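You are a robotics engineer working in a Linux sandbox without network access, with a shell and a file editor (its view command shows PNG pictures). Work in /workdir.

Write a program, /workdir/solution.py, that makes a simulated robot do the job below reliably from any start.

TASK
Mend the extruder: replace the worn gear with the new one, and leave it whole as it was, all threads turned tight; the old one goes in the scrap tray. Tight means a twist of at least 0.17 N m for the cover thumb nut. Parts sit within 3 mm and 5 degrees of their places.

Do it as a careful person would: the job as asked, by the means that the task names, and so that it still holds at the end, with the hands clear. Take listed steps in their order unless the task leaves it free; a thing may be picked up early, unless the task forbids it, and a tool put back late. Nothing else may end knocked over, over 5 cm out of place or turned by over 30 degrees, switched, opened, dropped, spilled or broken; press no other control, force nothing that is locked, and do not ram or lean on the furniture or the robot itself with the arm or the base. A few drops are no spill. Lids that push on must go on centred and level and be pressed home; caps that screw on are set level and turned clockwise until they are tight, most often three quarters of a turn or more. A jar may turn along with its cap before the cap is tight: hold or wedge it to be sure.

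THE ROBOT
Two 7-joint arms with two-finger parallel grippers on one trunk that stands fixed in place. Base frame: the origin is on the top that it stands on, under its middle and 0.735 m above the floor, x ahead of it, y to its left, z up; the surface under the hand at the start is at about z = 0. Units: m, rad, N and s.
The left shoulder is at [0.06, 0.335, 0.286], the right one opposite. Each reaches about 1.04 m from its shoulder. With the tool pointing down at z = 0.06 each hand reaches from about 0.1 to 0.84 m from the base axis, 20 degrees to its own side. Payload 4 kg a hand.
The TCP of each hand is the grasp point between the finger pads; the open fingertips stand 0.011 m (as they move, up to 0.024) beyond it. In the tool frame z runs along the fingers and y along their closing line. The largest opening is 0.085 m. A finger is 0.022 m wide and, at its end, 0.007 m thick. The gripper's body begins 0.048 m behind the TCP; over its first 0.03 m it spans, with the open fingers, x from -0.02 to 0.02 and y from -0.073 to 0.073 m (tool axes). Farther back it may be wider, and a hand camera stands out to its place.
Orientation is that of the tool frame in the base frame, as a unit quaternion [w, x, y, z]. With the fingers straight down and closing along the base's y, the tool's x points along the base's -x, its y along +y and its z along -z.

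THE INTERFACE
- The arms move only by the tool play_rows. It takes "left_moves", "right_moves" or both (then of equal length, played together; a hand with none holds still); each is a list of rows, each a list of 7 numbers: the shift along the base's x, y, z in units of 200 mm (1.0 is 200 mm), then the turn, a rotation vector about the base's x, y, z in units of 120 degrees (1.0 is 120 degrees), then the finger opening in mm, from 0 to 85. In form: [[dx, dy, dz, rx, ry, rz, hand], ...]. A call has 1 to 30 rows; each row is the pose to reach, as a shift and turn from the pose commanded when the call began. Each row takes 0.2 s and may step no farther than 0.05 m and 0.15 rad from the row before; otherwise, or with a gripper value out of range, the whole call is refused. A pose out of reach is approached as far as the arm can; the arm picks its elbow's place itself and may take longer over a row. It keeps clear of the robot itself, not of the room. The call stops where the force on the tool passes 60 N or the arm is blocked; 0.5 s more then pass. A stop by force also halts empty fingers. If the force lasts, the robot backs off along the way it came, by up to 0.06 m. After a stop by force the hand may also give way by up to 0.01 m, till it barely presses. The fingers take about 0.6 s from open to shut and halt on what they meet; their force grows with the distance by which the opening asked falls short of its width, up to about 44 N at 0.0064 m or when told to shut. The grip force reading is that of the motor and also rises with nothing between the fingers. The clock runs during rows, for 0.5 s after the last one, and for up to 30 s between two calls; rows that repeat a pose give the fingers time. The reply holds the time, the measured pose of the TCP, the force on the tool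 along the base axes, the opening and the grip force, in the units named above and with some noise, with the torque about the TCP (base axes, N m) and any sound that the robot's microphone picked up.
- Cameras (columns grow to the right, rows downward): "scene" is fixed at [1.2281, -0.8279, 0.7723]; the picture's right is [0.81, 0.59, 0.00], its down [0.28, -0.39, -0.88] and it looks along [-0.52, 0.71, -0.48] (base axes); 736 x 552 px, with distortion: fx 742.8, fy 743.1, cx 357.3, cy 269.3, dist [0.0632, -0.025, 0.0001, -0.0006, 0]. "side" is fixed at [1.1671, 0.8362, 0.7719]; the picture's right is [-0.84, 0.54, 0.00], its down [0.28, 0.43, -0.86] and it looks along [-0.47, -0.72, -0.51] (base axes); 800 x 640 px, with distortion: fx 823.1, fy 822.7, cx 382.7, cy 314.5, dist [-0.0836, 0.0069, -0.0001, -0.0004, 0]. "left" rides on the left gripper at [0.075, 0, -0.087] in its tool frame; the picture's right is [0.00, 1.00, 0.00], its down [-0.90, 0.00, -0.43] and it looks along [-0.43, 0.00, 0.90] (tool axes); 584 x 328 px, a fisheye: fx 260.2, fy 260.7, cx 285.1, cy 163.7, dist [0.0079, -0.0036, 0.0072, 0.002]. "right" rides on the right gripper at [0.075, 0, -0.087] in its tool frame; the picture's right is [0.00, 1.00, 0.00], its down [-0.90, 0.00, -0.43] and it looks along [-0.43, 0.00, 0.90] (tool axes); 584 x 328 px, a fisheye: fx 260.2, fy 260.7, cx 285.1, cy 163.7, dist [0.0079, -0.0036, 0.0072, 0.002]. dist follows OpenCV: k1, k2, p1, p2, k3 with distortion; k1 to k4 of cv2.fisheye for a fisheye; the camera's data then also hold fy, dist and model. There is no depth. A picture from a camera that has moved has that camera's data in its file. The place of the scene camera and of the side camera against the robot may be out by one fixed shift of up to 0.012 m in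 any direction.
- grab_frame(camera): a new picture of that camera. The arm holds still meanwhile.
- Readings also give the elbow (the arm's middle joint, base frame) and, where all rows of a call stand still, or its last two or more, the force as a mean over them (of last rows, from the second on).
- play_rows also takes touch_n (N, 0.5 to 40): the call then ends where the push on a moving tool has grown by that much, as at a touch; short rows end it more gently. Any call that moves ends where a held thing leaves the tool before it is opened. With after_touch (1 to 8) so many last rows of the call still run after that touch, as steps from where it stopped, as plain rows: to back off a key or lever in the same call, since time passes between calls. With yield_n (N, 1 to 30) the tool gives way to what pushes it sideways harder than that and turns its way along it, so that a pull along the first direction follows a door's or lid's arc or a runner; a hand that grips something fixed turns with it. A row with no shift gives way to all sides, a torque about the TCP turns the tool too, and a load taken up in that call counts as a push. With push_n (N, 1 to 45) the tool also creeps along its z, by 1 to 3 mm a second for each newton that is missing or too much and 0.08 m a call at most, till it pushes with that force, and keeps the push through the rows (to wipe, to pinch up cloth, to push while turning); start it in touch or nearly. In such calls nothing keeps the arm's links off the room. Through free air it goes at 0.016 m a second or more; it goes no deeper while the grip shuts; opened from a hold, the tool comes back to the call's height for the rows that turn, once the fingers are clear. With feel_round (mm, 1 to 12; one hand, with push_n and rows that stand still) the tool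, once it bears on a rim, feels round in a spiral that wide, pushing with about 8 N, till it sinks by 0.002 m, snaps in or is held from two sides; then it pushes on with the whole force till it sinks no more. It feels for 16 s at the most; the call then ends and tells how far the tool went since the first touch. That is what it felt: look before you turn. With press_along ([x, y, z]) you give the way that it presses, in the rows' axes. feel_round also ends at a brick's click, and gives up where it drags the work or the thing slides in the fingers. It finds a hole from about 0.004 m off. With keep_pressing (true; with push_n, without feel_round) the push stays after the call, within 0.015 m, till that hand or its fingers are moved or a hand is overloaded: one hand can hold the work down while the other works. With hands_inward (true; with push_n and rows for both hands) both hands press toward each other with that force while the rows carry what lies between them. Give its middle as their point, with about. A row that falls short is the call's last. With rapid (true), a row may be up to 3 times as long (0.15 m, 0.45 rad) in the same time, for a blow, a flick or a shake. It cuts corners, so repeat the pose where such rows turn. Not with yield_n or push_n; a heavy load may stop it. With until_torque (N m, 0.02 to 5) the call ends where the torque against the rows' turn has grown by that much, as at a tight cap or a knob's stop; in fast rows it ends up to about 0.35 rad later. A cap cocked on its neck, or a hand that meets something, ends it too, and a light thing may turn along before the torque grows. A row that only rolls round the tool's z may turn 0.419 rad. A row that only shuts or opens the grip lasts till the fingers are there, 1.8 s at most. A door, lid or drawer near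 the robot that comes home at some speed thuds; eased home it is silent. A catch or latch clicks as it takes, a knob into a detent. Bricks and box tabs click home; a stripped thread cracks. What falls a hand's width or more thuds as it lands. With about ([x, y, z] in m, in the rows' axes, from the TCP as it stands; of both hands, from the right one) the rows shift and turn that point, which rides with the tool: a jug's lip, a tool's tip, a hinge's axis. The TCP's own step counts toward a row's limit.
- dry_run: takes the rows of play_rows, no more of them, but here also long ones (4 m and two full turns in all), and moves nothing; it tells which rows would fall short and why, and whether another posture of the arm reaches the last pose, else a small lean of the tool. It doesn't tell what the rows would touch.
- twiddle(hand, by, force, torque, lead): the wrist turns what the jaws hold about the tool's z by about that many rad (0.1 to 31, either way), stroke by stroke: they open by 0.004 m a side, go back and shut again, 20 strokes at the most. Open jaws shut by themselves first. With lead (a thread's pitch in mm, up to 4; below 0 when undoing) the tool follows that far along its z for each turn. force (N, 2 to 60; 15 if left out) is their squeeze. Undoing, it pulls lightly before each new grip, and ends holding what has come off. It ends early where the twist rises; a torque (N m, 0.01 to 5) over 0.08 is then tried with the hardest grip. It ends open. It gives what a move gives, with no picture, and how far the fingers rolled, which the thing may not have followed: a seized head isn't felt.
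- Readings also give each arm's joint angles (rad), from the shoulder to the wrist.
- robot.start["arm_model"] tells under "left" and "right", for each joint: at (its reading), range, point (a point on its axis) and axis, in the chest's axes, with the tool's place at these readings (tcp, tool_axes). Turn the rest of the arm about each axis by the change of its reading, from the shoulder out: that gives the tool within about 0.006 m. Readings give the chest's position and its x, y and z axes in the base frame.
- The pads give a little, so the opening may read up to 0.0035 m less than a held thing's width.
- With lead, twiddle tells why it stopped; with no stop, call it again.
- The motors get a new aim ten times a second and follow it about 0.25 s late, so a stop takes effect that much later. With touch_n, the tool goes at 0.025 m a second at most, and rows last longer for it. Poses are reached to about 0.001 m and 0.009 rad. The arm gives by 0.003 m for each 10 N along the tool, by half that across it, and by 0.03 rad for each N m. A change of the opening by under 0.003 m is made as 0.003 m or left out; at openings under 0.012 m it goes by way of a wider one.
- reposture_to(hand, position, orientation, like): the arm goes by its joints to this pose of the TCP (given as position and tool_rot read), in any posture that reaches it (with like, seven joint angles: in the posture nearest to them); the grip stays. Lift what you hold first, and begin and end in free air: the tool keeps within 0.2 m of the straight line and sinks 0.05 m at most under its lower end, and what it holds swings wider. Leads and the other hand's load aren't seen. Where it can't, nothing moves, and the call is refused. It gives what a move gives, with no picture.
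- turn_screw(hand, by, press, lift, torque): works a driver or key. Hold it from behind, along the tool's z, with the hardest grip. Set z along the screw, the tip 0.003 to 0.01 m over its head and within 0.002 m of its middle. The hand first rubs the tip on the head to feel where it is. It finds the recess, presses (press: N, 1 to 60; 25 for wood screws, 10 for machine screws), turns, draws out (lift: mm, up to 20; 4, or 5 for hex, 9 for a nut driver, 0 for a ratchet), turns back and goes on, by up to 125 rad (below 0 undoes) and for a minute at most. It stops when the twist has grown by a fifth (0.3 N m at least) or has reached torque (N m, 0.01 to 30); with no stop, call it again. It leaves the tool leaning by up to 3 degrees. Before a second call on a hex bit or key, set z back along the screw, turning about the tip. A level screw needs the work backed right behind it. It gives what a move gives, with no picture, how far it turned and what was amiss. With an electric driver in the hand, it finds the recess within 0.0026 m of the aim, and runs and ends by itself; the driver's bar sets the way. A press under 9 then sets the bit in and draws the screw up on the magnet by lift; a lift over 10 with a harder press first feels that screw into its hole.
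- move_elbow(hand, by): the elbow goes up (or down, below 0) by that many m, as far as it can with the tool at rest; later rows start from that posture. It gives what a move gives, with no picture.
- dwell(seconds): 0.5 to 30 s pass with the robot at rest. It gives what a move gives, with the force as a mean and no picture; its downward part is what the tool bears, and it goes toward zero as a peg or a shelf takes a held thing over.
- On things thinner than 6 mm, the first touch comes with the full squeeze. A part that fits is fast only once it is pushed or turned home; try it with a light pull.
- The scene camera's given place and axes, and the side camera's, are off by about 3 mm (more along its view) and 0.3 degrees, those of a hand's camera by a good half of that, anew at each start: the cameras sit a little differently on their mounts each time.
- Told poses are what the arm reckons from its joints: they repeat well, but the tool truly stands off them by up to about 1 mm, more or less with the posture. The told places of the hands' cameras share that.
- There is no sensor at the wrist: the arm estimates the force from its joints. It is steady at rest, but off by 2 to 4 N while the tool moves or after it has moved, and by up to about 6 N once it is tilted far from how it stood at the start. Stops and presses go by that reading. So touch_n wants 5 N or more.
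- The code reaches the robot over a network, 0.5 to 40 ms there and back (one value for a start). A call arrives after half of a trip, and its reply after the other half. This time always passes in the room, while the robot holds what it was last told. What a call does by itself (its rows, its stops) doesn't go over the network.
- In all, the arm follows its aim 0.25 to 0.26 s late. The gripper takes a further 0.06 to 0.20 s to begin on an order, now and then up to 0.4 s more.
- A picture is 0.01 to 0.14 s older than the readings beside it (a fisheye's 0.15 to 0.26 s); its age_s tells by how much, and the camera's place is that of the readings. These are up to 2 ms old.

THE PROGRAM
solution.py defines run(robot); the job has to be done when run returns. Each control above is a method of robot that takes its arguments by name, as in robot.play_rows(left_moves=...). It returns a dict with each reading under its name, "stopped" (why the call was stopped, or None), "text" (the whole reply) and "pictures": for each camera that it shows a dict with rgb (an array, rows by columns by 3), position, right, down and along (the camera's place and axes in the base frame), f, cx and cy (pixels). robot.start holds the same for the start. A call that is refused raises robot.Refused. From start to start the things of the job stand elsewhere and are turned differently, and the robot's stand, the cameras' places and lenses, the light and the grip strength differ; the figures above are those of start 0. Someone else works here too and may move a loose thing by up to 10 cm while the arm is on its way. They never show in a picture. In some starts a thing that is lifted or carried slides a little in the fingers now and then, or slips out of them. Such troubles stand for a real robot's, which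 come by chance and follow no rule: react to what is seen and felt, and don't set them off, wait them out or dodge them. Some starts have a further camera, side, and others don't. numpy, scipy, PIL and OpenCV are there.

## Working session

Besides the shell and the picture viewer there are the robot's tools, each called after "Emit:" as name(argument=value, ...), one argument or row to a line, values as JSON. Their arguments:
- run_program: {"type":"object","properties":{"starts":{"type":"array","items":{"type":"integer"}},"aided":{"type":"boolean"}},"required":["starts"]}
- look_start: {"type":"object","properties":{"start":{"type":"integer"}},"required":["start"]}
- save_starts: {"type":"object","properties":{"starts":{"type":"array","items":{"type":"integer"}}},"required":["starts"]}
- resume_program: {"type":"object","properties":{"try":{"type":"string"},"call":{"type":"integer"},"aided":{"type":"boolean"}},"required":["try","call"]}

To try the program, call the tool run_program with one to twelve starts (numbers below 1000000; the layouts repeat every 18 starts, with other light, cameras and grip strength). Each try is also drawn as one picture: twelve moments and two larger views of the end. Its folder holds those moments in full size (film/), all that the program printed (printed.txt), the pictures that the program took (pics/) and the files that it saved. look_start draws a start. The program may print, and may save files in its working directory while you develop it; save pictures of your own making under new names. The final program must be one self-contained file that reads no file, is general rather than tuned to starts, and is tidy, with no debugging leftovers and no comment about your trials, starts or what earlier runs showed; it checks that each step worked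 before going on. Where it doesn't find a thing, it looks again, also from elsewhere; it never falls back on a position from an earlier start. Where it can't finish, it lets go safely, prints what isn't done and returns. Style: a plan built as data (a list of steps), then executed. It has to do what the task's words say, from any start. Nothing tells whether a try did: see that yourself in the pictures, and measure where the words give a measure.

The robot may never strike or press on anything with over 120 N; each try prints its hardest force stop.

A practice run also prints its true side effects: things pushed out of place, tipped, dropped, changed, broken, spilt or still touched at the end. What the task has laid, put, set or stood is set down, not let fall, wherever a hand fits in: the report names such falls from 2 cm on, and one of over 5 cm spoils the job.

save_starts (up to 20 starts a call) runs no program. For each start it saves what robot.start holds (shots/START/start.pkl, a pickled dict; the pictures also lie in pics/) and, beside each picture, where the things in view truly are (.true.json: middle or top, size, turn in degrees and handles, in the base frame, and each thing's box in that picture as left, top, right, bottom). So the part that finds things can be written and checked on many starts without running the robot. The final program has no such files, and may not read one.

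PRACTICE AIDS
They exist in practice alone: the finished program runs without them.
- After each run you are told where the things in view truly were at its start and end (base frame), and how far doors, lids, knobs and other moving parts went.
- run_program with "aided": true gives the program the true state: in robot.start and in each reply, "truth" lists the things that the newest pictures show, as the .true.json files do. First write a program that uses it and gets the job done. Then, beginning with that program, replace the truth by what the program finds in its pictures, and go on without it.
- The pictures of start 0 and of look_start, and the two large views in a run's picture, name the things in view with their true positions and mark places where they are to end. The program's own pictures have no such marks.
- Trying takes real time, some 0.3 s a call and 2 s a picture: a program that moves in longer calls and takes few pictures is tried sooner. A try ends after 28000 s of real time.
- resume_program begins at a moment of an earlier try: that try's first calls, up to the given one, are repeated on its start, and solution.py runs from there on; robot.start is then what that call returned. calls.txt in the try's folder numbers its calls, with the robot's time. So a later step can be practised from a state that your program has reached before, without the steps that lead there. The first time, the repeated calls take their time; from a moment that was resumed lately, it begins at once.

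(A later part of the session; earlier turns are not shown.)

Emit:
run_program(
  starts=[1,2,3,4,5,6,7,8],
  aided=true,
)

```text
start 1: the program ran to its end; ended at 58 s after 56 calls; force stops 0; side effects: none; picture: runs/009_start1/film.png
truly, at the start (base frame, m): new gear middle [0.472, -0.012, 0.024], turned -68.0 degrees; idler arm middle [0.58, -0.049, 0.086], turned 90.0 degrees; shaft bearing middle [0.57, -0.07, 0.099], turned 90.0 degrees; gear cover middle [0.57, -0.07, 0.098], turned 90.0 degrees; cover thumb nut middle [0.57, -0.122, 0.108], turned 90.0 degrees; cover thumb nut middle [0.57, -0.018, 0.108], turned 90.0 degrees; worn gear middle [0.57, -0.07, 0.082], turned 90.0 degrees; extruder scrap top [0.645, 0.155, 0.015], turned 90.0 degrees; leaflet middle [0.282, -0.069, 0.133], turned 88.0 degrees; scrap tray middle [0.645, 0.155, 0.023], turned 90.0 degrees; extruder body middle [0.57, -0.07, 0.059], turned 90.0 degrees; extruder service board middle [0.57, -0.07, 0.011], turned 90.0 degrees
truly, at the end (base frame, m): new gear middle [0.472, -0.079, 0.024], turned -58.0 degrees; idler arm middle [0.58, -0.049, 0.086], turned 90.0 degrees; shaft bearing middle [0.57, -0.07, 0.099], turned 90.0 degrees; gear cover middle [0.57, -0.07, 0.098], turned 90.0 degrees; cover thumb nut middle [0.57, -0.122, 0.108], turned 90.0 degrees; cover thumb nut middle [0.57, -0.018, 0.108], turned 90.0 degrees; worn gear middle [0.57, -0.07, 0.082], turned 90.0 degrees; extruder scrap top [0.645, 0.155, 0.015], turned 90.0 degrees; extruder body middle [0.57, -0.07, 0.059], turned 90.0 degrees; extruder service board middle [0.57, -0.07, 0.011], turned 90.0 degrees; leaflet middle [0.282, -0.069, 0.133], turned 88.0 degrees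; scrap tray middle [0.645, 0.155, 0.023], turned 90.0 degrees
1.95 ez=0.57 
rel t=41.8 p(470.1 -78.1 170.4) e(-0.9 -0.1 -0.1) tilt(-0.1 -0.2) yaw=-1.3 F(0.6 -0.2 -0.9) T(-0.04 0.16 0.13) o=16.1/35 j7=1.89 ez=0.56 
      TRUE new gear [0.471, -0.079, 0.149] -58.0 1 [0.136, 0.162]
go t=43.0 p(470.0 -77.6 59.9) e(-1.0 0.4 -0.1) tilt(-0.1 -0.1) yaw=-1.3 F(0.7 -1.2 -1.5) T(0.11 0.25 -0.01) o=16.1/35 j7=1.77 ez=0.51 
touch t=44.7 p(470.6 -78.4 45.1) e(-0.4 -0.4 5.1) tilt(-0.1 -0.2) yaw=-1.3 F(1.1 -0.8 -0.8) T(0.03 0.34 -0.08) o=16.1/35 j7=1.75 ez=0.51 ["stopped in row 5 (right hand): the force on the tool changed by as much as was asked; the commanded pose now lies on the row's line, as far along as the tool got"]
jaw30 t=45.6 p(470.5 -78.3 45.0) e(-0.1 0.1 -0.1) tilt(-0.1 -0.2) yaw=-1.3 F(1.3 -0.5 -1.1) T(0.04 0.35 -0.08) o=29.7/0 j7=1.75 ez=0.51 
rel t=46.7 p(470.8 -78.2 95.0) e(0.2 0.2 -0.1) tilt(-0.1 -0.2) yaw=-1.3 F(0.5 0.4 -0.7) T(-0.09 0.13 0.10) o=29.7/0 j7=1.81 ez=0.53 
      TRUE new gear [0.472, -0.079, 0.024] -58.0 0 [0.011, 0.036]
go t=47.9 p(471.4 -78.5 45.4) e(-0.6 0.5 -0.1) tilt(-0.1 -0.2) yaw=-1.3 F(0.1 0.3 1.1) T(-0.11 0.11 0.01) o=29.7/0 j7=1.77 ez=0.51 
jaw0 t=49.0 p(471.5 -78.6 45.6) e(-0.5 0.4 0.1) tilt(-0.1 -0.2) yaw=-1.3 F(0.3 0.4 0.9) T(-0.03 0.13 -0.01) o=16.1/35 j7=1.77 ez=0.51 
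rel t=50.5 p(472.1 -78.8 171.0) e(0.1 0.2 0.5) tilt(-0.1 -0.2) yaw=-1.3 F(0.9 -0.1 -2.0) T(0.02 0.25 -0.03) o=16.1/34 j7=1.90 ez=0.57 
rel t=51.4 p(472.2 -138.8 170.3) e(0.2 0.2 -0.2) tilt(-0.1 -0.1) yaw=-1.1 F(0.5 1.0 -1.0) T(0.05 0.17 0.06) o=16.1/35 j7=1.96 ez=0.57 
rel t=52.6 p(472.0 -78.4 170.6) e(0.0 0.6 0.1) tilt(-0.1 -0.2) yaw=-1.1 F(0.4 0.0 -1.5) T(0.09 0.13 -0.10) o=16.1/35 j7=1.90 ez=0.56 
      TRUE new gear [0.472, -0.079, 0.149] -58.0 0 [0.136, 0.162]
go t=53.8 p(472.1 -78.4 59.8) e(0.1 0.6 -0.2) tilt(-0.1 -0.2) yaw=-1.3 F(0.4 -0.3 -0.1) T(0.01 0.08 0.10) o=16.1/35 j7=1.78 ez=0.51 
touch t=55.5 p(471.7 -78.3 45.2) e(-0.3 0.7 5.2) tilt(-0.1 -0.2) yaw=-1.1 F(-0.1 -0.6 1.1) T(-0.03 0.12 0.01) o=16.1/34 j7=1.77 ez=0.51 ["stopped in row 5 (right hand): the force on the tool changed by as much as was asked; the commanded pose now lies on the row's line, as far along as the tool got"]
jaw30 t=56.4 p(471.6 -78.2 45.2) e(-0.1 0.1 0.0) tilt(-0.1 -0.2) yaw=-1.1 F(0.4 -0.1 0.1) T(-0.01 0.09 0.00) o=29.7/0 j7=1.77 ez=0.51 
rel t=57.5 p(472.1 -78.6 95.3) e(0.4 -0.3 0.1) tilt(0.1 -0.0) yaw=-1.1 F(-0.3 -0.2 -1.1) T(-0.04 0.10 -0.03) o=29.7/0 j7=1.82 ez=0.53 
      TRUE new gear [0.472, -0.079, 0.024] -58.0 0 [0.011, 0.036]

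start 2: the program ran to its end; ended at 52 s after 53 calls; force stops 0; side effects: none; picture: runs/009_start2/film.png
truly, at the start (base frame, m): new gear middle [0.51, 0.254, 0.024], turned -136.0 degrees; idler arm middle [0.579, 0.051, 0.086], turned 90.0 degrees; shaft bearing middle [0.57, 0.03, 0.099], turned 90.0 degrees; gear cover middle [0.57, 0.03, 0.098], turned 90.0 degrees; cover thumb nut middle [0.57, -0.022, 0.108], turned 90.0 degrees; cover thumb nut middle [0.57, 0.082, 0.108], turned 90.0 degrees; worn gear middle [0.57, 0.03, 0.082], turned 90.0 degrees; extruder scrap top [0.645, 0.255, 0.015], turned 90.0 degrees; leaflet middle [0.293, 0.05, 0.133], turned 93.0 degrees; extruder body middle [0.57, 0.03, 0.059], turned 90.0 degrees; extruder service board middle [0.57, 0.03, 0.011], turned 90.0 degrees; scrap tray middle [0.645, 0.255, 0.023], turned 90.0 degrees
truly, at the end (base frame, m): new gear middle [0.513, 0.256, 0.024], turned -136.0 degrees; idler arm middle [0.579, 0.051, 0.086], turned 90.0 degrees; shaft bearing middle [0.57, 0.03, 0.099], turned 90.0 degrees; gear cover middle [0.57, 0.03, 0.098], turned 90.0 degrees; cover thumb nut middle [0.57, -0.022, 0.108], turned 90.0 degrees; cover thumb nut middle [0.57, 0.082, 0.108], turned 90.0 degrees; worn gear middle [0.57, 0.03, 0.082], turned 90.0 degrees; extruder scrap top [0.645, 0.255, 0.015], turned 90.0 degrees; scrap tray middle [0.645, 0.255, 0.023], turned 90.0 degrees; extruder body middle [0.57, 0.03, 0.059], turned 90.0 degrees; extruder service board middle [0.57, 0.03, 0.011], turned 90.0 degrees; leaflet middle [0.293, 0.05, 0.133], turned 93.0 degrees
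.16 0.47 0.02) o=15.6/39 j7=0.68 ez=0.59 
rel t=36.7 p(511.1 255.1 170.5) e(0.1 0.1 0.0) tilt(0.0 0.2) yaw=89.8 F(0.1 0.4 -0.7) T(0.02 0.18 -0.21) o=15.6/39 j7=0.78 ez=0.60 
      TRUE new gear [0.512, 0.255, 0.149] -136.0 0 [0.136, 0.161]
go t=37.8 p(511.3 253.7 60.4) e(0.3 -1.3 0.4) tilt(0.1 0.1) yaw=89.8 F(0.6 0.6 -0.1) T(0.07 0.41 -0.02) o=15.6/38 j7=0.64 ez=0.55 
touch t=39.5 p(511.4 254.8 45.3) e(0.4 -0.2 5.3) tilt(0.0 0.2) yaw=89.9 F(1.5 1.5 0.7) T(-0.02 0.49 0.06) o=15.6/38 j7=0.62 ez=0.54 ["stopped in row 5 (left hand): the force on the tool changed by as much as was asked; the commanded pose now lies on the row's line, as far along as the tool got"]
jaw30 t=40.4 p(511.4 254.8 45.2) e(0.0 0.0 -0.1) tilt(0.0 0.2) yaw=89.9 F(1.7 1.8 0.2) T(-0.07 0.47 0.06) o=30.5/0 j7=0.62 ez=0.54 
rel t=41.5 p(511.0 255.0 95.3) e(-0.4 0.2 0.0) tilt(0.2 -0.0) yaw=89.9 F(0.2 1.6 -0.8) T(-0.12 0.12 -0.08) o=30.5/0 j7=0.68 ez=0.56 
      TRUE new gear [0.512, 0.255, 0.024] -136.0 0 [0.011, 0.036]
go t=42.4 p(511.0 254.4 45.1) e(-1.0 -0.6 -0.4) tilt(-0.1 0.1) yaw=89.9 F(-0.8 0.4 0.0) T(0.07 0.17 -0.03) o=30.5/0 j7=0.62 ez=0.54 
jaw0 t=43.5 p(511.0 254.4 45.3) e(-1.0 -0.6 -0.2) tilt(-0.1 0.1) yaw=89.9 F(-1.2 0.6 0.0) T(0.11 0.27 0.00) o=15.6/39 j7=0.62 ez=0.54 
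rel t=45.0 p(511.4 254.5 170.5) e(-0.6 -0.5 0.0) tilt(0.0 0.2) yaw=89.9 F(-0.1 1.0 -2.6) T(-0.10 0.33 0.00) o=15.6/39 j7=0.78 ez=0.60 
rel t=45.9 p(511.4 195.1 169.9) e(-0.6 0.1 -0.6) tilt(-0.1 0.2) yaw=89.9 F(0.6 1.2 -1.0) T(-0.06 0.34 0.22) o=15.6/39 j7=0.68 ez=0.59 
rel t=47.0 p(511.8 254.8 170.7) e(-0.2 -0.2 0.2) tilt(-0.1 0.1) yaw=89.9 F(1.5 0.0 -1.5) T(0.21 0.23 0.01) o=15.6/39 j7=0.77 ez=0.59 
      TRUE new gear [0.512, 0.255, 0.149] -136.0 0 [0.136, 0.162]
go t=48.1 p(511.8 254.9 59.8) e(-0.2 -0.1 -0.2) tilt(0.0 0.2) yaw=89.8 F(0.1 0.8 0.2) T(-0.02 0.33 -0.05) o=15.6/38 j7=0.64 ez=0.55 
touch t=49.8 p(511.9 255.1 45.2) e(-0.1 0.1 5.2) tilt(-0.1 0.1) yaw=89.8 F(-0.1 -1.2 1.5) T(0.27 0.31 0.09) o=15.6/39 j7=0.62 ez=0.54 ["stopped in row 5 (left hand): the force on the tool changed by as much as was asked; the commanded pose now lies on the row's line, as far along as the tool got"]
jaw30 t=50.6 p(511.9 255.1 45.1) e(0.0 0.0 -0.1) tilt(-0.1 0.1) yaw=89.8 F(0.5 -1.2 1.2) T(0.27 0.31 0.07) o=30.5/0 j7=0.62 ez=0.54 
rel t=51.8 p(511.6 254.6 95.2) e(-0.3 -0.5 0.0) tilt(-0.1 0.1) yaw=89.8 F(2.7 1.0 0.8) T(-0.18 0.62 0.09) o=30.5/0 j7=0.68 ez=0.56 
      TRUE new gear [0.513, 0.256, 0.024] -136.0 0 [0.011, 0.036]

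start 3: the program ran to its end; ended at 52 s after 52 calls; force stops 0; side effects: none; picture: runs/009_start3/film.png
truly, at the start (base frame, m): new gear middle [0.417, 0.028, 0.024], turned 160.0 degrees; idler arm middle [0.529, 0.001, 0.086], turned 90.0 degrees; shaft bearing middle [0.52, -0.02, 0.099], turned 90.0 degrees; gear cover middle [0.52, -0.02, 0.098], turned 90.0 degrees; cover thumb nut middle [0.52, -0.072, 0.108], turned 90.0 degrees; cover thumb nut middle [0.52, 0.032, 0.108], turned 90.0 degrees; worn gear middle [0.52, -0.02, 0.082], turned 90.0 degrees; extruder scrap top [0.446, 0.157, 0.015], turned -82.0 degrees; extruder body middle [0.52, -0.02, 0.059], turned 90.0 degrees; scrap tray middle [0.446, 0.157, 0.023], turned -82.0 degrees; leaflet middle [0.225, -0.001, 0.133], turned 82.0 degrees; extruder service board middle [0.52, -0.02, 0.011], turned 90.0 degrees
truly, at the end (base frame, m): new gear middle [0.418, 0.028, 0.024], turned 161.0 degrees; idler arm middle [0.53, 0.001, 0.086], turned 90.0 degrees; shaft bearing middle [0.52, -0.02, 0.099], turned 90.0 degrees; gear cover middle [0.52, -0.02, 0.098], turned 90.0 degrees; cover thumb nut middle [0.52, -0.072, 0.108], turned 90.0 degrees; cover thumb nut middle [0.52, 0.032, 0.108], turned 90.0 degrees; worn gear middle [0.52, -0.02, 0.082], turned 90.0 degrees; extruder scrap top [0.446, 0.157, 0.015], turned -82.0 degrees; extruder body middle [0.52, -0.02, 0.059], turned 90.0 degrees; extruder service board middle [0.52, -0.02, 0.011], turned 90.0 degrees; scrap tray middle [0.446, 0.157, 0.023], turned -82.0 degrees; leaflet middle [0.225, -0.001, 0.133], turned 82.0 degrees
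5.6/40 j7=1.54 ez=0.50 
rel t=36.4 p(418.3 27.4 170.5) e(0.3 -0.6 0.0) tilt(-0.1 0.0) yaw=-1.3 F(-0.1 -1.0 -0.5) T(0.11 -0.15 0.10) o=15.6/40 j7=1.53 ez=0.49 
      TRUE new gear [0.418, 0.028, 0.148] 161.0 0 [0.136, 0.161]
go t=37.6 p(417.7 27.3 60.1) e(-0.3 -0.7 0.1) tilt(0.0 0.0) yaw=-1.1 F(0.4 1.0 -0.2) T(-0.08 -0.08 0.01) o=15.6/40 j7=1.45 ez=0.43 
touch t=39.2 p(418.2 27.1 45.8) e(0.2 -0.9 5.8) tilt(-0.1 -0.1) yaw=-1.3 F(-1.0 -0.4 1.0) T(0.04 -0.24 0.06) o=15.6/40 j7=1.44 ez=0.42 ["stopped in row 5 (right hand): the force on the tool changed by as much as was asked; the commanded pose now lies on the row's line, as far along as the tool got"]
jaw30 t=40.4 p(418.2 27.2 45.7) e(0.0 0.1 -0.1) tilt(-0.1 -0.1) yaw=-1.3 F(-0.8 0.3 0.4) T(0.04 -0.23 0.05) o=30.4/0 j7=1.44 ez=0.42 
rel t=41.5 p(418.4 27.5 95.8) e(0.2 0.4 0.0) tilt(-0.1 0.0) yaw=-1.3 F(-1.1 0.6 -0.1) T(-0.14 -0.33 0.00) o=30.4/0 j7=1.48 ez=0.45 
      TRUE new gear [0.417, 0.028, 0.024] 161.0 0 [0.011, 0.036]
go t=42.4 p(416.5 28.6 45.2) e(-0.5 0.6 -0.3) tilt(-0.1 -0.1) yaw=-1.3 F(-0.7 0.9 0.5) T(-0.05 -0.16 -0.01) o=30.4/0 j7=1.44 ez=0.43 
jaw0 t=43.5 p(416.8 28.2 45.4) e(-0.2 0.2 -0.1) tilt(-0.1 -0.1) yaw=-1.3 F(-0.8 0.7 1.0) T(-0.07 -0.16 -0.06) o=15.6/39 j7=1.44 ez=0.43 
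rel t=44.9 p(416.3 28.1 171.0) e(-0.7 0.1 0.5) tilt(-0.1 -0.1) yaw=-1.3 F(0.6 1.6 -1.0) T(-0.33 0.04 0.05) o=15.6/40 j7=1.54 ez=0.49 
rel t=45.8 p(416.9 -31.9 170.6) e(-0.1 0.1 0.1) tilt(-0.1 0.0) yaw=-1.1 F(-0.3 1.7 -1.3) T(-0.30 -0.17 -0.11) o=15.6/40 j7=1.54 ez=0.50 
rel t=46.9 p(416.7 28.1 170.5) e(-0.3 0.1 0.0) tilt(-0.1 -0.1) yaw=-1.3 F(-0.8 -0.8 -0.2) T(0.10 -0.28 0.04) o=15.6/40 j7=1.54 ez=0.49 
      TRUE new gear [0.417, 0.028, 0.149] 161.0 0 [0.136, 0.161]
go t=48.2 p(416.8 27.8 59.8) e(-0.2 -0.2 -0.2) tilt(-0.1 -0.1) yaw=-1.1 F(0.1 1.7 0.0) T(-0.20 0.01 -0.06) o=15.6/40 j7=1.45 ez=0.43 
touch t=49.9 p(417.2 27.7 45.4) e(0.2 -0.3 5.4) tilt(-0.1 -0.1) yaw=-1.1 F(-0.4 0.5 0.9) T(-0.19 -0.23 0.04) o=15.6/40 j7=1.44 ez=0.43 ["stopped in row 5 (right hand): the force on the tool changed by as much as was asked; the commanded pose now lies on the row's line, as far along as the tool got"]
jaw30 t=50.8 p(417.3 27.7 45.4) e(0.1 0.0 0.0) tilt(-0.1 -0.1) yaw=-1.1 F(-0.1 0.5 0.6) T(-0.17 -0.23 0.04) o=30.4/0 j7=1.44 ez=0.43 
rel t=51.9 p(417.1 27.6 95.6) e(-0.1 -0.1 0.2) tilt(-0.1 -0.1) yaw=-1.1 F(-0.2 2.0 -1.5) T(-0.40 -0.07 0.01) o=30.4/0 j7=1.48 ez=0.46 
      TRUE new gear [0.418, 0.028, 0.024] 161.0 0 [0.011, 0.036]

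start 4: the program ran to its end; ended at 53 s after 52 calls; force stops 0; side effects: none; picture: runs/009_start4/film.png
truly, at the start (base frame, m): new gear middle [0.565, 0.11, 0.024], turned 1.0 degrees; idler arm middle [0.58, -0.049, 0.086], turned 90.0 degrees; shaft bearing middle [0.57, -0.07, 0.099], turned 90.0 degrees; gear cover middle [0.57, -0.07, 0.098], turned 90.0 degrees; cover thumb nut middle [0.57, -0.122, 0.108], turned 90.0 degrees; cover thumb nut middle [0.57, -0.018, 0.108], turned 90.0 degrees; worn gear middle [0.57, -0.07, 0.082], turned 90.0 degrees; extruder scrap top [0.645, 0.155, 0.015], turned 90.0 degrees; leaflet middle [0.271, -0.097, 0.133], turned 99.0 degrees; extruder body middle [0.57, -0.07, 0.059], turned 90.0 degrees; extruder service board middle [0.57, -0.07, 0.011], turned 90.0 degrees; scrap tray middle [0.645, 0.155, 0.023], turned 90.0 degrees
truly, at the end (base frame, m): new gear middle [0.565, 0.11, 0.024], turned 1.0 degrees; idler arm middle [0.58, -0.049, 0.086], turned 90.0 degrees; shaft bearing middle [0.57, -0.07, 0.099], turned 90.0 degrees; gear cover middle [0.57, -0.07, 0.098], turned 90.0 degrees; cover thumb nut middle [0.57, -0.122, 0.108], turned 90.0 degrees; cover thumb nut middle [0.57, -0.018, 0.108], turned 90.0 degrees; worn gear middle [0.57, -0.07, 0.082], turned 90.0 degrees; extruder scrap top [0.645, 0.155, 0.015], turned 90.0 degrees; scrap tray middle [0.645, 0.155, 0.023], turned 90.0 degrees; extruder body middle [0.57, -0.07, 0.059], turned 90.0 degrees; extruder service board middle [0.57, -0.07, 0.011], turned 90.0 degrees; leaflet middle [0.271, -0.097, 0.133], turned 99.0 degrees
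49 
rel t=37.3 p(564.7 110.1 170.5) e(-0.3 0.1 0.0) tilt(0.1 -0.1) yaw=-90.2 F(-1.4 0.2 -1.2) T(-0.18 -0.12 -0.01) o=16.0/34 j7=0.56 ez=0.46 
      TRUE new gear [0.565, 0.111, 0.149] 1.0 0 [0.136, 0.161]
go t=38.6 p(564.5 109.7 59.3) e(-0.5 -0.3 -0.7) tilt(0.1 -0.1) yaw=-90.2 F(-0.8 0.0 -1.7) T(0.00 -0.04 0.02) o=16.0/34 j7=0.47 ez=0.42 
touch t=40.3 p(564.7 109.7 45.3) e(-0.3 -0.3 5.3) tilt(-0.0 -0.2) yaw=-90.2 F(-1.4 0.1 0.3) T(-0.15 -0.07 0.09) o=16.0/33 j7=0.46 ez=0.41 ["stopped in row 5 (right hand): the force on the tool changed by as much as was asked; the commanded pose now lies on the row's line, as far along as the tool got"]
jaw30 t=41.2 p(564.6 109.7 45.1) e(-0.1 0.0 -0.2) tilt(-0.0 -0.2) yaw=-90.2 F(-1.0 0.2 -0.3) T(-0.15 -0.08 0.10) o=29.9/0 j7=0.46 ez=0.41 
rel t=42.4 p(564.6 109.7 95.3) e(-0.1 0.0 0.0) tilt(0.1 -0.1) yaw=-90.2 F(-1.1 0.7 -0.9) T(-0.13 -0.17 -0.07) o=29.9/0 j7=0.49 ez=0.43 
      TRUE new gear [0.565, 0.11, 0.024] 1.0 0 [0.011, 0.036]
go t=43.3 p(565.0 110.5 44.9) e(0.0 0.5 -0.6) tilt(-0.0 -0.2) yaw=-90.1 F(-0.1 0.0 -0.9) T(-0.19 0.05 0.03) o=29.9/0 j7=0.47 ez=0.41 
jaw0 t=44.4 p(565.0 110.6 45.1) e(0.0 0.6 -0.4) tilt(-0.0 -0.2) yaw=-90.1 F(0.3 0.3 -0.6) T(-0.20 0.05 -0.01) o=16.0/34 j7=0.47 ez=0.41 
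rel t=45.7 p(564.3 110.0 170.5) e(-0.7 0.0 0.0) tilt(-0.0 -0.2) yaw=-90.1 F(-0.5 1.0 -1.8) T(-0.27 -0.05 0.02) o=16.0/34 j7=0.56 ez=0.46 
rel t=46.6 p(564.1 50.2 170.9) e(-0.9 0.2 0.4) tilt(0.1 -0.1) yaw=-90.1 F(-1.0 0.3 -1.3) T(-0.14 -0.14 0.07) o=16.0/34 j7=0.52 ez=0.49 
rel t=47.7 p(565.0 110.3 170.0) e(0.0 0.3 -0.5) tilt(-0.0 -0.2) yaw=-90.1 F(-1.0 -0.5 -2.0) T(-0.14 -0.17 0.08) o=16.0/34 j7=0.56 ez=0.46 
      TRUE new gear [0.565, 0.11, 0.149] 1.0 1 [0.136, 0.161]
go t=49.0 p(565.0 110.0 59.5) e(0.0 0.0 -0.5) tilt(-0.0 -0.2) yaw=-90.1 F(-0.6 0.8 -0.6) T(-0.21 -0.08 0.07) o=16.0/34 j7=0.48 ez=0.42 
touch t=50.8 p(565.1 110.4 44.9) e(0.1 0.4 4.9) tilt(-0.0 -0.2) yaw=-90.1 F(-0.6 0.4 0.8) T(-0.27 -0.05 0.15) o=16.0/34 j7=0.48 ez=0.41 ["stopped in row 5 (right hand): the force on the tool changed by as much as was asked; the commanded pose now lies on the row's line, as far along as the tool got"]
jaw30 t=51.7 p(565.1 110.4 44.7) e(0.0 0.0 -0.2) tilt(-0.0 -0.2) yaw=-90.1 F(-0.3 0.7 0.4) T(-0.24 -0.06 0.14) o=29.9/0 j7=0.48 ez=0.41 
rel t=52.8 p(565.5 110.0 95.3) e(0.4 -0.4 0.4) tilt(-0.0 -0.2) yaw=-90.1 F(0.2 0.2 -0.7) T(-0.22 0.05 -0.02) o=29.9/0 j7=0.51 ez=0.44 
      TRUE new gear [0.565, 0.11, 0.024] 1.0 0 [0.011, 0.036]

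start 5: the program ran to its end; ended at 50 s after 52 calls; force stops 0; side effects: none; picture: runs/009_start5/film.png
truly, at the start (base frame, m): new gear middle [0.517, 0.047, 0.024], turned 77.0 degrees; idler arm middle [0.58, -0.099, 0.086], turned 90.0 degrees; shaft bearing middle [0.57, -0.12, 0.099], turned 90.0 degrees; gear cover middle [0.57, -0.12, 0.098], turned 90.0 degrees; cover thumb nut middle [0.57, -0.172, 0.108], turned 90.0 degrees; cover thumb nut middle [0.57, -0.068, 0.108], turned 90.0 degrees; worn gear middle [0.57, -0.12, 0.082], turned 90.0 degrees; extruder scrap top [0.645, 0.105, 0.015], turned 90.0 degrees; extruder body middle [0.57, -0.12, 0.059], turned 90.0 degrees; extruder service board middle [0.57, -0.12, 0.011], turned 90.0 degrees; leaflet middle [0.287, -0.107, 0.133], turned 95.0 degrees; scrap tray middle [0.645, 0.105, 0.023], turned 90.0 degrees
truly, at the end (base frame, m): new gear middle [0.517, 0.047, 0.024], turned 77.0 degrees; idler arm middle [0.58, -0.099, 0.086], turned 90.0 degrees; shaft bearing middle [0.57, -0.12, 0.099], turned 90.0 degrees; gear cover middle [0.57, -0.12, 0.098], turned 90.0 degrees; cover thumb nut middle [0.57, -0.172, 0.108], turned 90.0 degrees; cover thumb nut middle [0.57, -0.068, 0.108], turned 90.0 degrees; worn gear middle [0.57, -0.12, 0.082], turned 90.0 degrees; extruder scrap top [0.645, 0.105, 0.015], turned 90.0 degrees; extruder body middle [0.57, -0.12, 0.059], turned 90.0 degrees; extruder service board middle [0.57, -0.12, 0.011], turned 90.0 degrees; leaflet middle [0.287, -0.107, 0.133], turned 95.0 degrees; scrap tray middle [0.645, 0.105, 0.023], turned 90.0 degrees
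rel t=33.2 p(476.9 -62.5 187.0) e(-40.1 -109.5 16.5) tilt(-0.2 0.4) yaw=46.3 F(-1.0 0.1 -0.7) T(0.15 -0.38 -0.06) o=0.0/30 j7=-2.73 ez=0.64 
rel t=34.1 p(476.6 -122.3 186.5) e(-40.4 -109.3 16.0) tilt(-0.2 0.5) yaw=46.3 F(-0.3 2.3 -0.6) T(-0.32 -0.24 -0.09) o=0.0/29 j7=-2.62 ez=0.66 
rel t=35.2 p(476.7 -61.7 186.7) e(-40.3 -108.7 16.2) tilt(-0.2 0.3) yaw=46.3 F(0.2 -1.2 -1.3) T(0.17 -0.29 -0.07) o=0.0/30 j7=-2.73 ez=0.64 
      TRUE new gear [0.517, 0.047, 0.024] 77.0 0 [0.011, 0.036]
go t=36.4 p(476.9 -62.0 76.3) e(-40.1 -109.0 16.3) tilt(-0.2 0.3) yaw=46.3 F(-0.2 1.4 -0.5) T(-0.06 -0.10 0.00) o=0.0/30 j7=-2.69 ez=0.60 
touch t=37.9 p(477.0 -62.2 55.3) e(-40.0 -109.2 15.3) tilt(-0.2 0.3) yaw=46.3 F(-0.1 0.7 -0.1) T(0.08 -0.23 0.03) o=0.0/30 j7=-2.68 ez=0.59 
jaw30 t=39.0 p(476.7 -62.3 55.8) e(-40.3 -109.3 15.8) tilt(-0.2 0.3) yaw=46.3 F(0.1 0.4 -0.3) T(0.10 -0.20 0.01) o=30.0/0 j7=-2.68 ez=0.59 
rel t=40.1 p(476.6 -61.6 106.4) e(-40.4 -108.6 16.4) tilt(-0.2 0.3) yaw=46.3 F(0.1 0.9 -0.9) T(-0.03 -0.17 -0.11) o=30.0/0 j7=-2.70 ez=0.62 
      TRUE new gear [0.517, 0.047, 0.024] 77.0 0 [0.011, 0.036]
go t=41.1 p(477.3 -61.9 61.1) e(-39.7 -108.9 15.6) tilt(-0.3 0.2) yaw=46.3 F(0.9 1.6 0.5) T(-0.09 -0.03 0.06) o=30.0/0 j7=-2.69 ez=0.60 
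jaw0 t=42.2 p(477.2 -62.0 61.0) e(-39.8 -109.0 15.5) tilt(-0.3 0.2) yaw=46.3 F(0.9 1.6 0.5) T(-0.10 -0.03 0.07) o=0.0/29 j7=-2.69 ez=0.60 
rel t=43.6 p(476.6 -62.2 186.8) e(-40.4 -109.2 16.3) tilt(-0.2 0.4) yaw=46.3 F(0.4 -0.3 -0.2) T(0.20 -0.07 0.04) o=0.0/30 j7=-2.74 ez=0.64 
rel t=44.5 p(476.2 -121.6 186.5) e(-40.8 -108.6 16.0) tilt(-0.1 0.6) yaw=46.3 F(-0.4 0.8 -0.2) T(0.01 -0.17 -0.13) o=0.0/30 j7=-2.62 ez=0.66 
rel t=45.6 p(476.5 -61.8 186.3) e(-40.5 -108.8 15.8) tilt(-0.2 0.4) yaw=46.4 F(-1.0 0.4 -0.6) T(-0.03 -0.31 -0.11) o=0.0/30 j7=-2.73 ez=0.64 
      TRUE new gear [0.517, 0.047, 0.024] 77.0 0 [0.011, 0.036]
go t=46.8 p(476.6 -61.5 75.6) e(-40.4 -108.5 15.6) tilt(-0.2 0.4) yaw=46.3 F(0.7 0.0 0.0) T(0.08 -0.11 0.02) o=0.0/30 j7=-2.69 ez=0.60 
touch t=48.3 p(476.8 -62.0 55.7) e(-40.2 -109.0 15.7) tilt(-0.2 0.4) yaw=46.3 F(0.7 -0.1 -0.1) T(0.12 -0.16 0.23) o=0.0/30 j7=-2.68 ez=0.59 
jaw30 t=49.4 p(476.8 -62.0 55.7) e(-40.2 -109.0 15.7) tilt(-0.2 0.4) yaw=46.3 F(0.7 -0.2 -0.1) T(0.12 -0.17 0.23) o=30.0/0 j7=-2.68 ez=0.59 
rel t=50.5 p(477.1 -62.5 106.2) e(-39.9 -109.5 16.2) tilt(-0.2 0.4) yaw=46.3 F(0.6 0.3 -0.3) T(0.20 -0.11 -0.26) o=30.0/0 j7=-2.70 ez=0.62 
      TRUE new gear [0.517, 0.047, 0.024] 77.0 0 [0.011, 0.036]

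start 6: the program ran to its end; ended at 51 s after 52 calls; force stops 0; side effects: none; picture: runs/009_start6/film.png
truly, at the start (base frame, m): new gear middle [0.49, 0.157, 0.024], turned 36.0 degrees; idler arm middle [0.529, 0.001, 0.086], turned 90.0 degrees; shaft bearing middle [0.52, -0.02, 0.099], turned 90.0 degrees; gear cover middle [0.52, -0.02, 0.098], turned 90.0 degrees; cover thumb nut middle [0.52, -0.072, 0.108], turned 90.0 degrees; cover thumb nut middle [0.52, 0.032, 0.108], turned 90.0 degrees; worn gear middle [0.52, -0.02, 0.082], turned 90.0 degrees; extruder scrap top [0.595, 0.205, 0.015], turned 90.0 degrees; extruder body middle [0.52, -0.02, 0.059], turned 90.0 degrees; scrap tray middle [0.595, 0.205, 0.023], turned 90.0 degrees; extruder service board middle [0.52, -0.02, 0.011], turned 90.0 degrees; leaflet middle [0.213, 0.009, 0.133], turned 91.0 degrees
truly, at the end (base frame, m): new gear middle [0.49, 0.158, 0.024], turned 36.0 degrees; idler arm middle [0.53, 0.001, 0.086], turned 90.0 degrees; shaft bearing middle [0.52, -0.02, 0.099], turned 90.0 degrees; gear cover middle [0.52, -0.02, 0.098], turned 90.0 degrees; cover thumb nut middle [0.52, -0.072, 0.108], turned 90.0 degrees; cover thumb nut middle [0.52, 0.032, 0.108], turned 90.0 degrees; worn gear middle [0.52, -0.02, 0.082], turned 90.0 degrees; extruder scrap top [0.595, 0.205, 0.015], turned 90.0 degrees; scrap tray middle [0.595, 0.205, 0.023], turned 90.0 degrees; extruder body middle [0.52, -0.02, 0.059], turned 90.0 degrees; extruder service board middle [0.52, -0.02, 0.011], turned 90.0 degrees; leaflet middle [0.213, 0.009, 0.133], turned 91.0 degrees
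 ez=0.52 
rel t=35.6 p(489.3 157.1 170.8) e(-0.7 0.1 0.3) tilt(0.2 -0.1) yaw=-90.0 F(-2.6 -0.7 0.4) T(0.17 -0.52 0.01) o=16.1/45 j7=0.39 ez=0.49 
      TRUE new gear [0.489, 0.158, 0.149] 36.0 0 [0.136, 0.161]
go t=36.7 p(490.4 157.6 60.6) e(0.4 0.6 0.6) tilt(0.2 -0.1) yaw=-90.0 F(-1.7 0.1 2.0) T(0.02 -0.29 -0.18) o=16.1/44 j7=0.31 ez=0.44 
touch t=38.4 p(489.9 157.2 45.2) e(-0.1 0.2 5.2) tilt(0.1 -0.1) yaw=-90.0 F(-2.4 -0.7 1.4) T(0.00 -0.28 0.07) o=16.1/45 j7=0.30 ez=0.43 ["stopped in row 5 (right hand): the force on the tool changed by as much as was asked; the commanded pose now lies on the row's line, as far along as the tool got"]
jaw30 t=39.4 p(489.9 157.2 45.1) e(0.0 0.0 -0.1) tilt(0.1 -0.1) yaw=-90.0 F(-2.0 -0.5 1.0) T(-0.01 -0.27 0.06) o=29.5/0 j7=0.30 ez=0.43 
rel t=40.5 p(490.0 157.1 95.7) e(0.1 -0.1 0.5) tilt(0.1 -0.1) yaw=-90.0 F(-1.5 -0.2 -0.3) T(-0.01 -0.19 -0.09) o=29.5/0 j7=0.33 ez=0.46 
      TRUE new gear [0.49, 0.158, 0.024] 36.0 0 [0.011, 0.036]
go t=41.4 p(490.6 158.2 45.8) e(0.6 0.2 0.3) tilt(0.2 -0.1) yaw=-90.0 F(-3.1 0.8 0.8) T(-0.12 -0.44 0.03) o=29.5/0 j7=0.30 ez=0.43 
jaw0 t=42.5 p(489.7 157.8 45.8) e(-0.3 -0.2 0.3) tilt(0.1 -0.1) yaw=-90.0 F(-3.4 -0.3 0.6) T(0.00 -0.51 -0.01) o=16.1/45 j7=0.30 ez=0.43 
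rel t=43.9 p(489.6 157.4 170.8) e(-0.4 -0.6 0.3) tilt(0.1 -0.2) yaw=-90.0 F(-3.6 0.6 -0.8) T(-0.07 -0.63 -0.10) o=16.1/45 j7=0.38 ez=0.48 
rel t=44.8 p(490.3 98.0 171.3) e(0.3 0.0 0.8) tilt(0.2 0.1) yaw=-90.0 F(-2.0 0.1 0.0) T(-0.07 -0.21 -0.15) o=16.1/45 j7=0.35 ez=0.52 
rel t=45.9 p(489.6 158.0 169.9) e(-0.4 0.0 -0.6) tilt(0.2 -0.1) yaw=-90.0 F(-2.9 -0.1 0.2) T(0.01 -0.44 0.01) o=16.1/44 j7=0.39 ez=0.49 
      TRUE new gear [0.49, 0.158, 0.148] 36.0 0 [0.135, 0.161]
go t=47.2 p(490.4 157.7 59.8) e(0.4 -0.3 -0.2) tilt(0.1 -0.1) yaw=-90.0 F(-2.4 -1.4 -0.3) T(0.04 -0.44 -0.06) o=16.1/45 j7=0.32 ez=0.44 
touch t=48.9 p(490.0 157.5 45.7) e(0.0 -0.5 5.7) tilt(0.2 -0.2) yaw=-90.0 F(-2.7 -1.6 1.1) T(0.01 -0.39 0.00) o=16.1/44 j7=0.31 ez=0.43 ["stopped in row 5 (right hand): the force on the tool changed by as much as was asked; the commanded pose now lies on the row's line, as far along as the tool got"]
jaw30 t=50.0 p(490.0 157.6 45.6) e(0.0 0.1 -0.1) tilt(0.2 -0.2) yaw=-90.2 F(-2.4 -0.9 0.5) T(0.03 -0.39 -0.01) o=29.5/0 j7=0.31 ez=0.43 
rel t=51.1 p(490.3 158.0 95.4) e(0.3 0.5 -0.3) tilt(0.2 -0.2) yaw=-90.0 F(-2.4 -1.2 -0.3) T(0.03 -0.44 -0.11) o=29.5/0 j7=0.34 ez=0.46 
      TRUE new gear [0.49, 0.158, 0.024] 36.0 0 [0.011, 0.036]

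start 7: the program ran to its end; ended at 51 s after 52 calls; force stops 0; side effects: none; picture: runs/009_start7/film.png
truly, at the start (base frame, m): new gear middle [0.467, 0.041, 0.024], turned 147.0 degrees; idler arm middle [0.58, -0.049, 0.086], turned 90.0 degrees; shaft bearing middle [0.57, -0.07, 0.099], turned 90.0 degrees; gear cover middle [0.57, -0.07, 0.098], turned 90.0 degrees; cover thumb nut middle [0.57, -0.122, 0.108], turned 90.0 degrees; cover thumb nut middle [0.57, -0.018, 0.108], turned 90.0 degrees; worn gear middle [0.57, -0.07, 0.082], turned 90.0 degrees; extruder scrap top [0.645, 0.155, 0.015], turned 90.0 degrees; extruder body middle [0.57, -0.07, 0.059], turned 90.0 degrees; extruder service board middle [0.57, -0.07, 0.011], turned 90.0 degrees; leaflet middle [0.271, -0.087, 0.133], turned 90.0 degrees
truly, at the end (base frame, m): new gear middle [0.468, 0.041, 0.024], turned 147.0 degrees; idler arm middle [0.58, -0.049, 0.086], turned 90.0 degrees; shaft bearing middle [0.57, -0.07, 0.099], turned 90.0 degrees; gear cover middle [0.57, -0.07, 0.098], turned 90.0 degrees; cover thumb nut middle [0.57, -0.122, 0.108], turned 90.0 degrees; cover thumb nut middle [0.57, -0.018, 0.108], turned 90.0 degrees; worn gear middle [0.57, -0.07, 0.082], turned 90.0 degrees; extruder scrap top [0.645, 0.155, 0.015], turned 90.0 degrees; extruder body middle [0.57, -0.07, 0.059], turned 90.0 degrees; extruder service board middle [0.57, -0.07, 0.011], turned 90.0 degrees; scrap tray middle [0.645, 0.155, 0.023], turned 90.0 degrees; leaflet middle [0.271, -0.087, 0.133], turned 90.0 degrees
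0.05 -0.01) o=16.0/41 j7=1.90 ez=0.57 
rel t=36.0 p(467.0 42.2 170.1) e(0.0 0.2 -0.4) tilt(-0.1 -0.1) yaw=-1.1 F(1.6 1.1 -1.8) T(0.07 0.30 -0.07) o=16.0/42 j7=1.87 ez=0.55 
      TRUE new gear [0.468, 0.042, 0.146] 147.0 0 [0.133, 0.158]
go t=37.1 p(466.8 42.0 60.6) e(-0.2 0.0 0.6) tilt(-0.0 -0.1) yaw=-1.1 F(0.8 0.6 -0.8) T(-0.03 0.15 -0.16) o=16.0/42 j7=1.78 ez=0.51 
touch t=38.7 p(467.0 41.9 47.9) e(0.0 -0.1 7.9) tilt(-0.1 -0.1) yaw=-1.1 F(1.3 0.8 0.2) T(-0.15 0.23 -0.05) o=16.0/42 j7=1.77 ez=0.50 ["stopped in row 5 (right hand): the force on the tool changed by as much as was asked; the commanded pose now lies on the row's line, as far along as the tool got"]
jaw30 t=39.6 p(467.1 41.9 47.8) e(0.1 0.0 -0.1) tilt(-0.1 -0.1) yaw=-1.1 F(1.6 0.7 -0.2) T(-0.09 0.16 -0.06) o=29.5/0 j7=1.77 ez=0.50 
rel t=40.7 p(467.3 41.8 98.4) e(0.3 -0.1 0.5) tilt(-0.1 -0.1) yaw=-1.1 F(0.6 0.8 -0.5) T(-0.22 0.16 -0.14) o=29.5/0 j7=1.81 ez=0.52 
      TRUE new gear [0.468, 0.042, 0.024] 147.0 0 [0.011, 0.036]
go t=41.6 p(468.0 41.9 45.1) e(0.0 -0.1 -0.4) tilt(-0.2 -0.1) yaw=-1.1 F(0.3 0.0 0.0) T(-0.03 0.04 -0.03) o=29.5/0 j7=1.78 ez=0.50 
jaw0 t=42.8 p(468.0 41.8 45.0) e(0.0 -0.2 -0.5) tilt(-0.1 -0.1) yaw=-1.1 F(-0.8 -1.4 0.1) T(0.27 -0.07 -0.11) o=16.0/41 j7=1.78 ez=0.50 
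rel t=44.2 p(467.8 42.1 171.0) e(-0.2 0.1 0.5) tilt(0.1 0.1) yaw=-1.1 F(1.4 -0.1 -1.3) T(-0.02 0.27 -0.11) o=16.0/42 j7=1.87 ez=0.55 
rel t=45.1 p(468.0 -18.2 170.8) e(0.0 -0.2 0.3) tilt(0.1 0.2) yaw=-1.1 F(1.0 1.4 -0.8) T(-0.18 0.21 -0.13) o=16.0/42 j7=1.91 ez=0.57 
rel t=46.2 p(467.7 41.3 170.6) e(-0.3 -0.7 0.1) tilt(0.1 0.1) yaw=-1.1 F(-0.1 0.5 0.1) T(-0.08 0.01 0.04) o=16.0/42 j7=1.88 ez=0.55 
      TRUE new gear [0.468, 0.042, 0.149] 147.0 0 [0.136, 0.162]
go t=47.3 p(467.8 41.9 59.9) e(-0.2 -0.1 -0.1) tilt(0.1 0.1) yaw=-1.1 F(0.8 0.1 -1.6) T(-0.21 0.00 -0.03) o=16.0/42 j7=1.78 ez=0.51 
touch t=48.9 p(467.8 41.3 45.3) e(-0.2 -0.7 5.3) tilt(0.1 -0.0) yaw=-1.1 F(1.4 -0.9 1.2) T(-0.01 0.29 -0.02) o=16.0/42 j7=1.77 ez=0.50 ["stopped in row 5 (right hand): the force on the tool changed by as much as was asked; the commanded pose now lies on the row's line, as far along as the tool got"]
jaw30 t=49.8 p(467.8 41.3 45.2) e(0.0 0.0 -0.1) tilt(0.1 -0.0) yaw=-1.1 F(1.7 -0.7 0.6) T(0.00 0.29 -0.02) o=29.5/0 j7=1.77 ez=0.50 
rel t=50.9 p(468.1 41.9 95.5) e(0.3 0.6 0.2) tilt(0.1 0.1) yaw=-1.1 F(1.5 0.9 0.2) T(-0.17 0.29 -0.13) o=29.5/0 j7=1.81 ez=0.52 
      TRUE new gear [0.468, 0.041, 0.024] 147.0 0 [0.011, 0.036]

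start 8: the program ran to its end; ended at 52 s after 52 calls; force stops 0; side effects: none; picture: runs/009_start8/film.png
truly, at the start (base frame, m): new gear middle [0.462, -0.01, 0.024], turned 147.0 degrees; idler arm middle [0.58, -0.099, 0.086], turned 90.0 degrees; shaft bearing middle [0.57, -0.12, 0.099], turned 90.0 degrees; gear cover middle [0.57, -0.12, 0.098], turned 90.0 degrees; cover thumb nut middle [0.57, -0.172, 0.108], turned 90.0 degrees; cover thumb nut middle [0.57, -0.068, 0.108], turned 90.0 degrees; worn gear middle [0.57, -0.12, 0.082], turned 90.0 degrees; extruder scrap top [0.645, 0.105, 0.015], turned 90.0 degrees; leaflet middle [0.275, -0.099, 0.133], turned 88.0 degrees; extruder body middle [0.57, -0.12, 0.059], turned 90.0 degrees; extruder service board middle [0.57, -0.12, 0.011], turned 90.0 degrees
truly, at the end (base frame, m): new gear middle [0.464, -0.014, 0.024], turned 146.0 degrees; idler arm middle [0.58, -0.099, 0.086], turned 90.0 degrees; shaft bearing middle [0.57, -0.12, 0.099], turned 90.0 degrees; gear cover middle [0.57, -0.12, 0.098], turned 90.0 degrees; cover thumb nut middle [0.57, -0.172, 0.108], turned 90.0 degrees; cover thumb nut middle [0.57, -0.068, 0.108], turned 90.0 degrees; worn gear middle [0.57, -0.12, 0.082], turned 90.0 degrees; extruder scrap top [0.645, 0.105, 0.015], turned 90.0 degrees; extruder body middle [0.57, -0.12, 0.059], turned 90.0 degrees; extruder service board middle [0.57, -0.12, 0.011], turned 90.0 degrees; leaflet middle [0.275, -0.099, 0.133], turned 88.0 degrees; scrap tray middle [0.645, 0.105, 0.023], turned 90.0 degrees

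rel t=37.1 p(462.5 -11.5 170.2) e(-0.5 -0.5 -0.3) tilt(0.1 -0.1) yaw=-1.0 F(-0.2 -0.2 -1.3) T(-0.06 -0.05 0.07) o=16.1/41 j7=1.85 ez=0.56 
      TRUE new gear [0.462, -0.013, 0.148] 146.0 0 [0.136, 0.161]
go t=38.3 p(462.5 -11.3 60.2) e(-0.5 -0.3 0.2) tilt(0.1 -0.1) yaw=-1.0 F(-1.3 0.2 -0.6) T(-0.12 -0.10 0.00) o=16.1/42 j7=1.76 ez=0.52 
touch t=40.0 p(463.0 -11.2 45.7) e(0.0 -0.2 5.7) tilt(-0.0 -0.1) yaw=-1.0 F(-0.2 -0.2 0.0) T(0.05 0.14 0.31) o=16.1/42 j7=1.74 ez=0.50 ["stopped in row 5 (right hand): the force on the tool changed by as much as was asked; the commanded pose now lies on the row's line, as far along as the tool got"]
jaw30 t=40.9 p(463.0 -11.2 45.6) e(0.0 0.0 -0.1) tilt(-0.0 -0.1) yaw=-1.0 F(0.0 0.2 -0.3) T(0.05 0.15 0.30) o=29.5/0 j7=1.74 ez=0.50 
rel t=42.0 p(462.6 -11.8 95.3) e(-0.4 -0.6 -0.4) tilt(0.1 -0.1) yaw=-1.0 F(-0.3 0.2 -1.6) T(-0.05 0.10 -0.02) o=29.5/0 j7=1.78 ez=0.53 
      TRUE new gear [0.463, -0.012, 0.024] 146.0 0 [0.011, 0.036]
go t=42.9 p(462.3 -11.9 45.5) e(-0.7 0.1 0.0) tilt(-0.0 -0.1) yaw=-1.0 F(-1.4 0.4 -0.5) T(-0.12 -0.12 0.09) o=29.5/0 j7=1.74 ez=0.51 
jaw0 t=44.0 p(462.4 -12.2 45.6) e(-0.6 -0.2 0.1) tilt(-0.0 -0.2) yaw=-1.0 F(-1.4 0.2 -0.8) T(-0.13 -0.09 0.07) o=16.1/42 j7=1.74 ez=0.51 
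rel t=45.5 p(462.8 -12.1 171.1) e(-0.2 -0.1 0.6) tilt(-0.0 -0.1) yaw=-1.0 F(-0.3 0.2 -1.0) T(-0.05 0.07 -0.07) o=16.1/41 j7=1.86 ez=0.56 
rel t=46.4 p(463.0 -71.6 171.1) e(0.0 0.4 0.6) tilt(0.1 -0.0) yaw=-0.9 F(-1.2 0.8 -0.9) T(-0.14 -0.04 0.08) o=16.1/42 j7=1.92 ez=0.58 
rel t=47.5 p(463.0 -12.2 170.2) e(0.0 -0.2 -0.3) tilt(-0.0 -0.1) yaw=-1.0 F(-1.9 0.2 -1.8) T(-0.08 -0.26 0.08) o=16.1/42 j7=1.85 ez=0.56 
      TRUE new gear [0.464, -0.013, 0.148] 146.0 0 [0.136, 0.161]
go t=48.6 p(462.4 -11.8 60.1) e(-0.6 0.2 0.1) tilt(0.1 -0.1) yaw=-0.9 F(-1.7 0.7 -0.8) T(-0.14 -0.17 0.06) o=16.1/42 j7=1.76 ez=0.52 
touch t=50.3 p(463.2 -12.6 45.6) e(0.2 -0.6 5.6) tilt(-0.0 -0.2) yaw=-1.0 F(-1.2 -0.1 1.6) T(-0.20 0.12 0.21) o=16.1/42 j7=1.75 ez=0.51 ["stopped in row 5 (right hand): the force on the tool changed by as much as was asked; the commanded pose now lies on the row's line, as far along as the tool got"]
jaw30 t=51.2 p(463.3 -12.5 45.5) e(0.1 0.1 -0.1) tilt(-0.0 -0.2) yaw=-1.0 F(-0.6 0.1 0.0) T(-0.13 0.02 0.22) o=29.5/0 j7=1.75 ez=0.51 
rel t=52.3 p(462.5 -12.4 95.8) e(-0.7 0.2 0.2) tilt(-0.0 -0.1) yaw=-1.0 F(-0.9 0.4 -2.1) T(-0.16 -0.11 -0.08) o=29.5/0 j7=1.80 ez=0.53 
      TRUE new gear [0.464, -0.014, 0.024] 146.0 0 [0.011, 0.036]
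```

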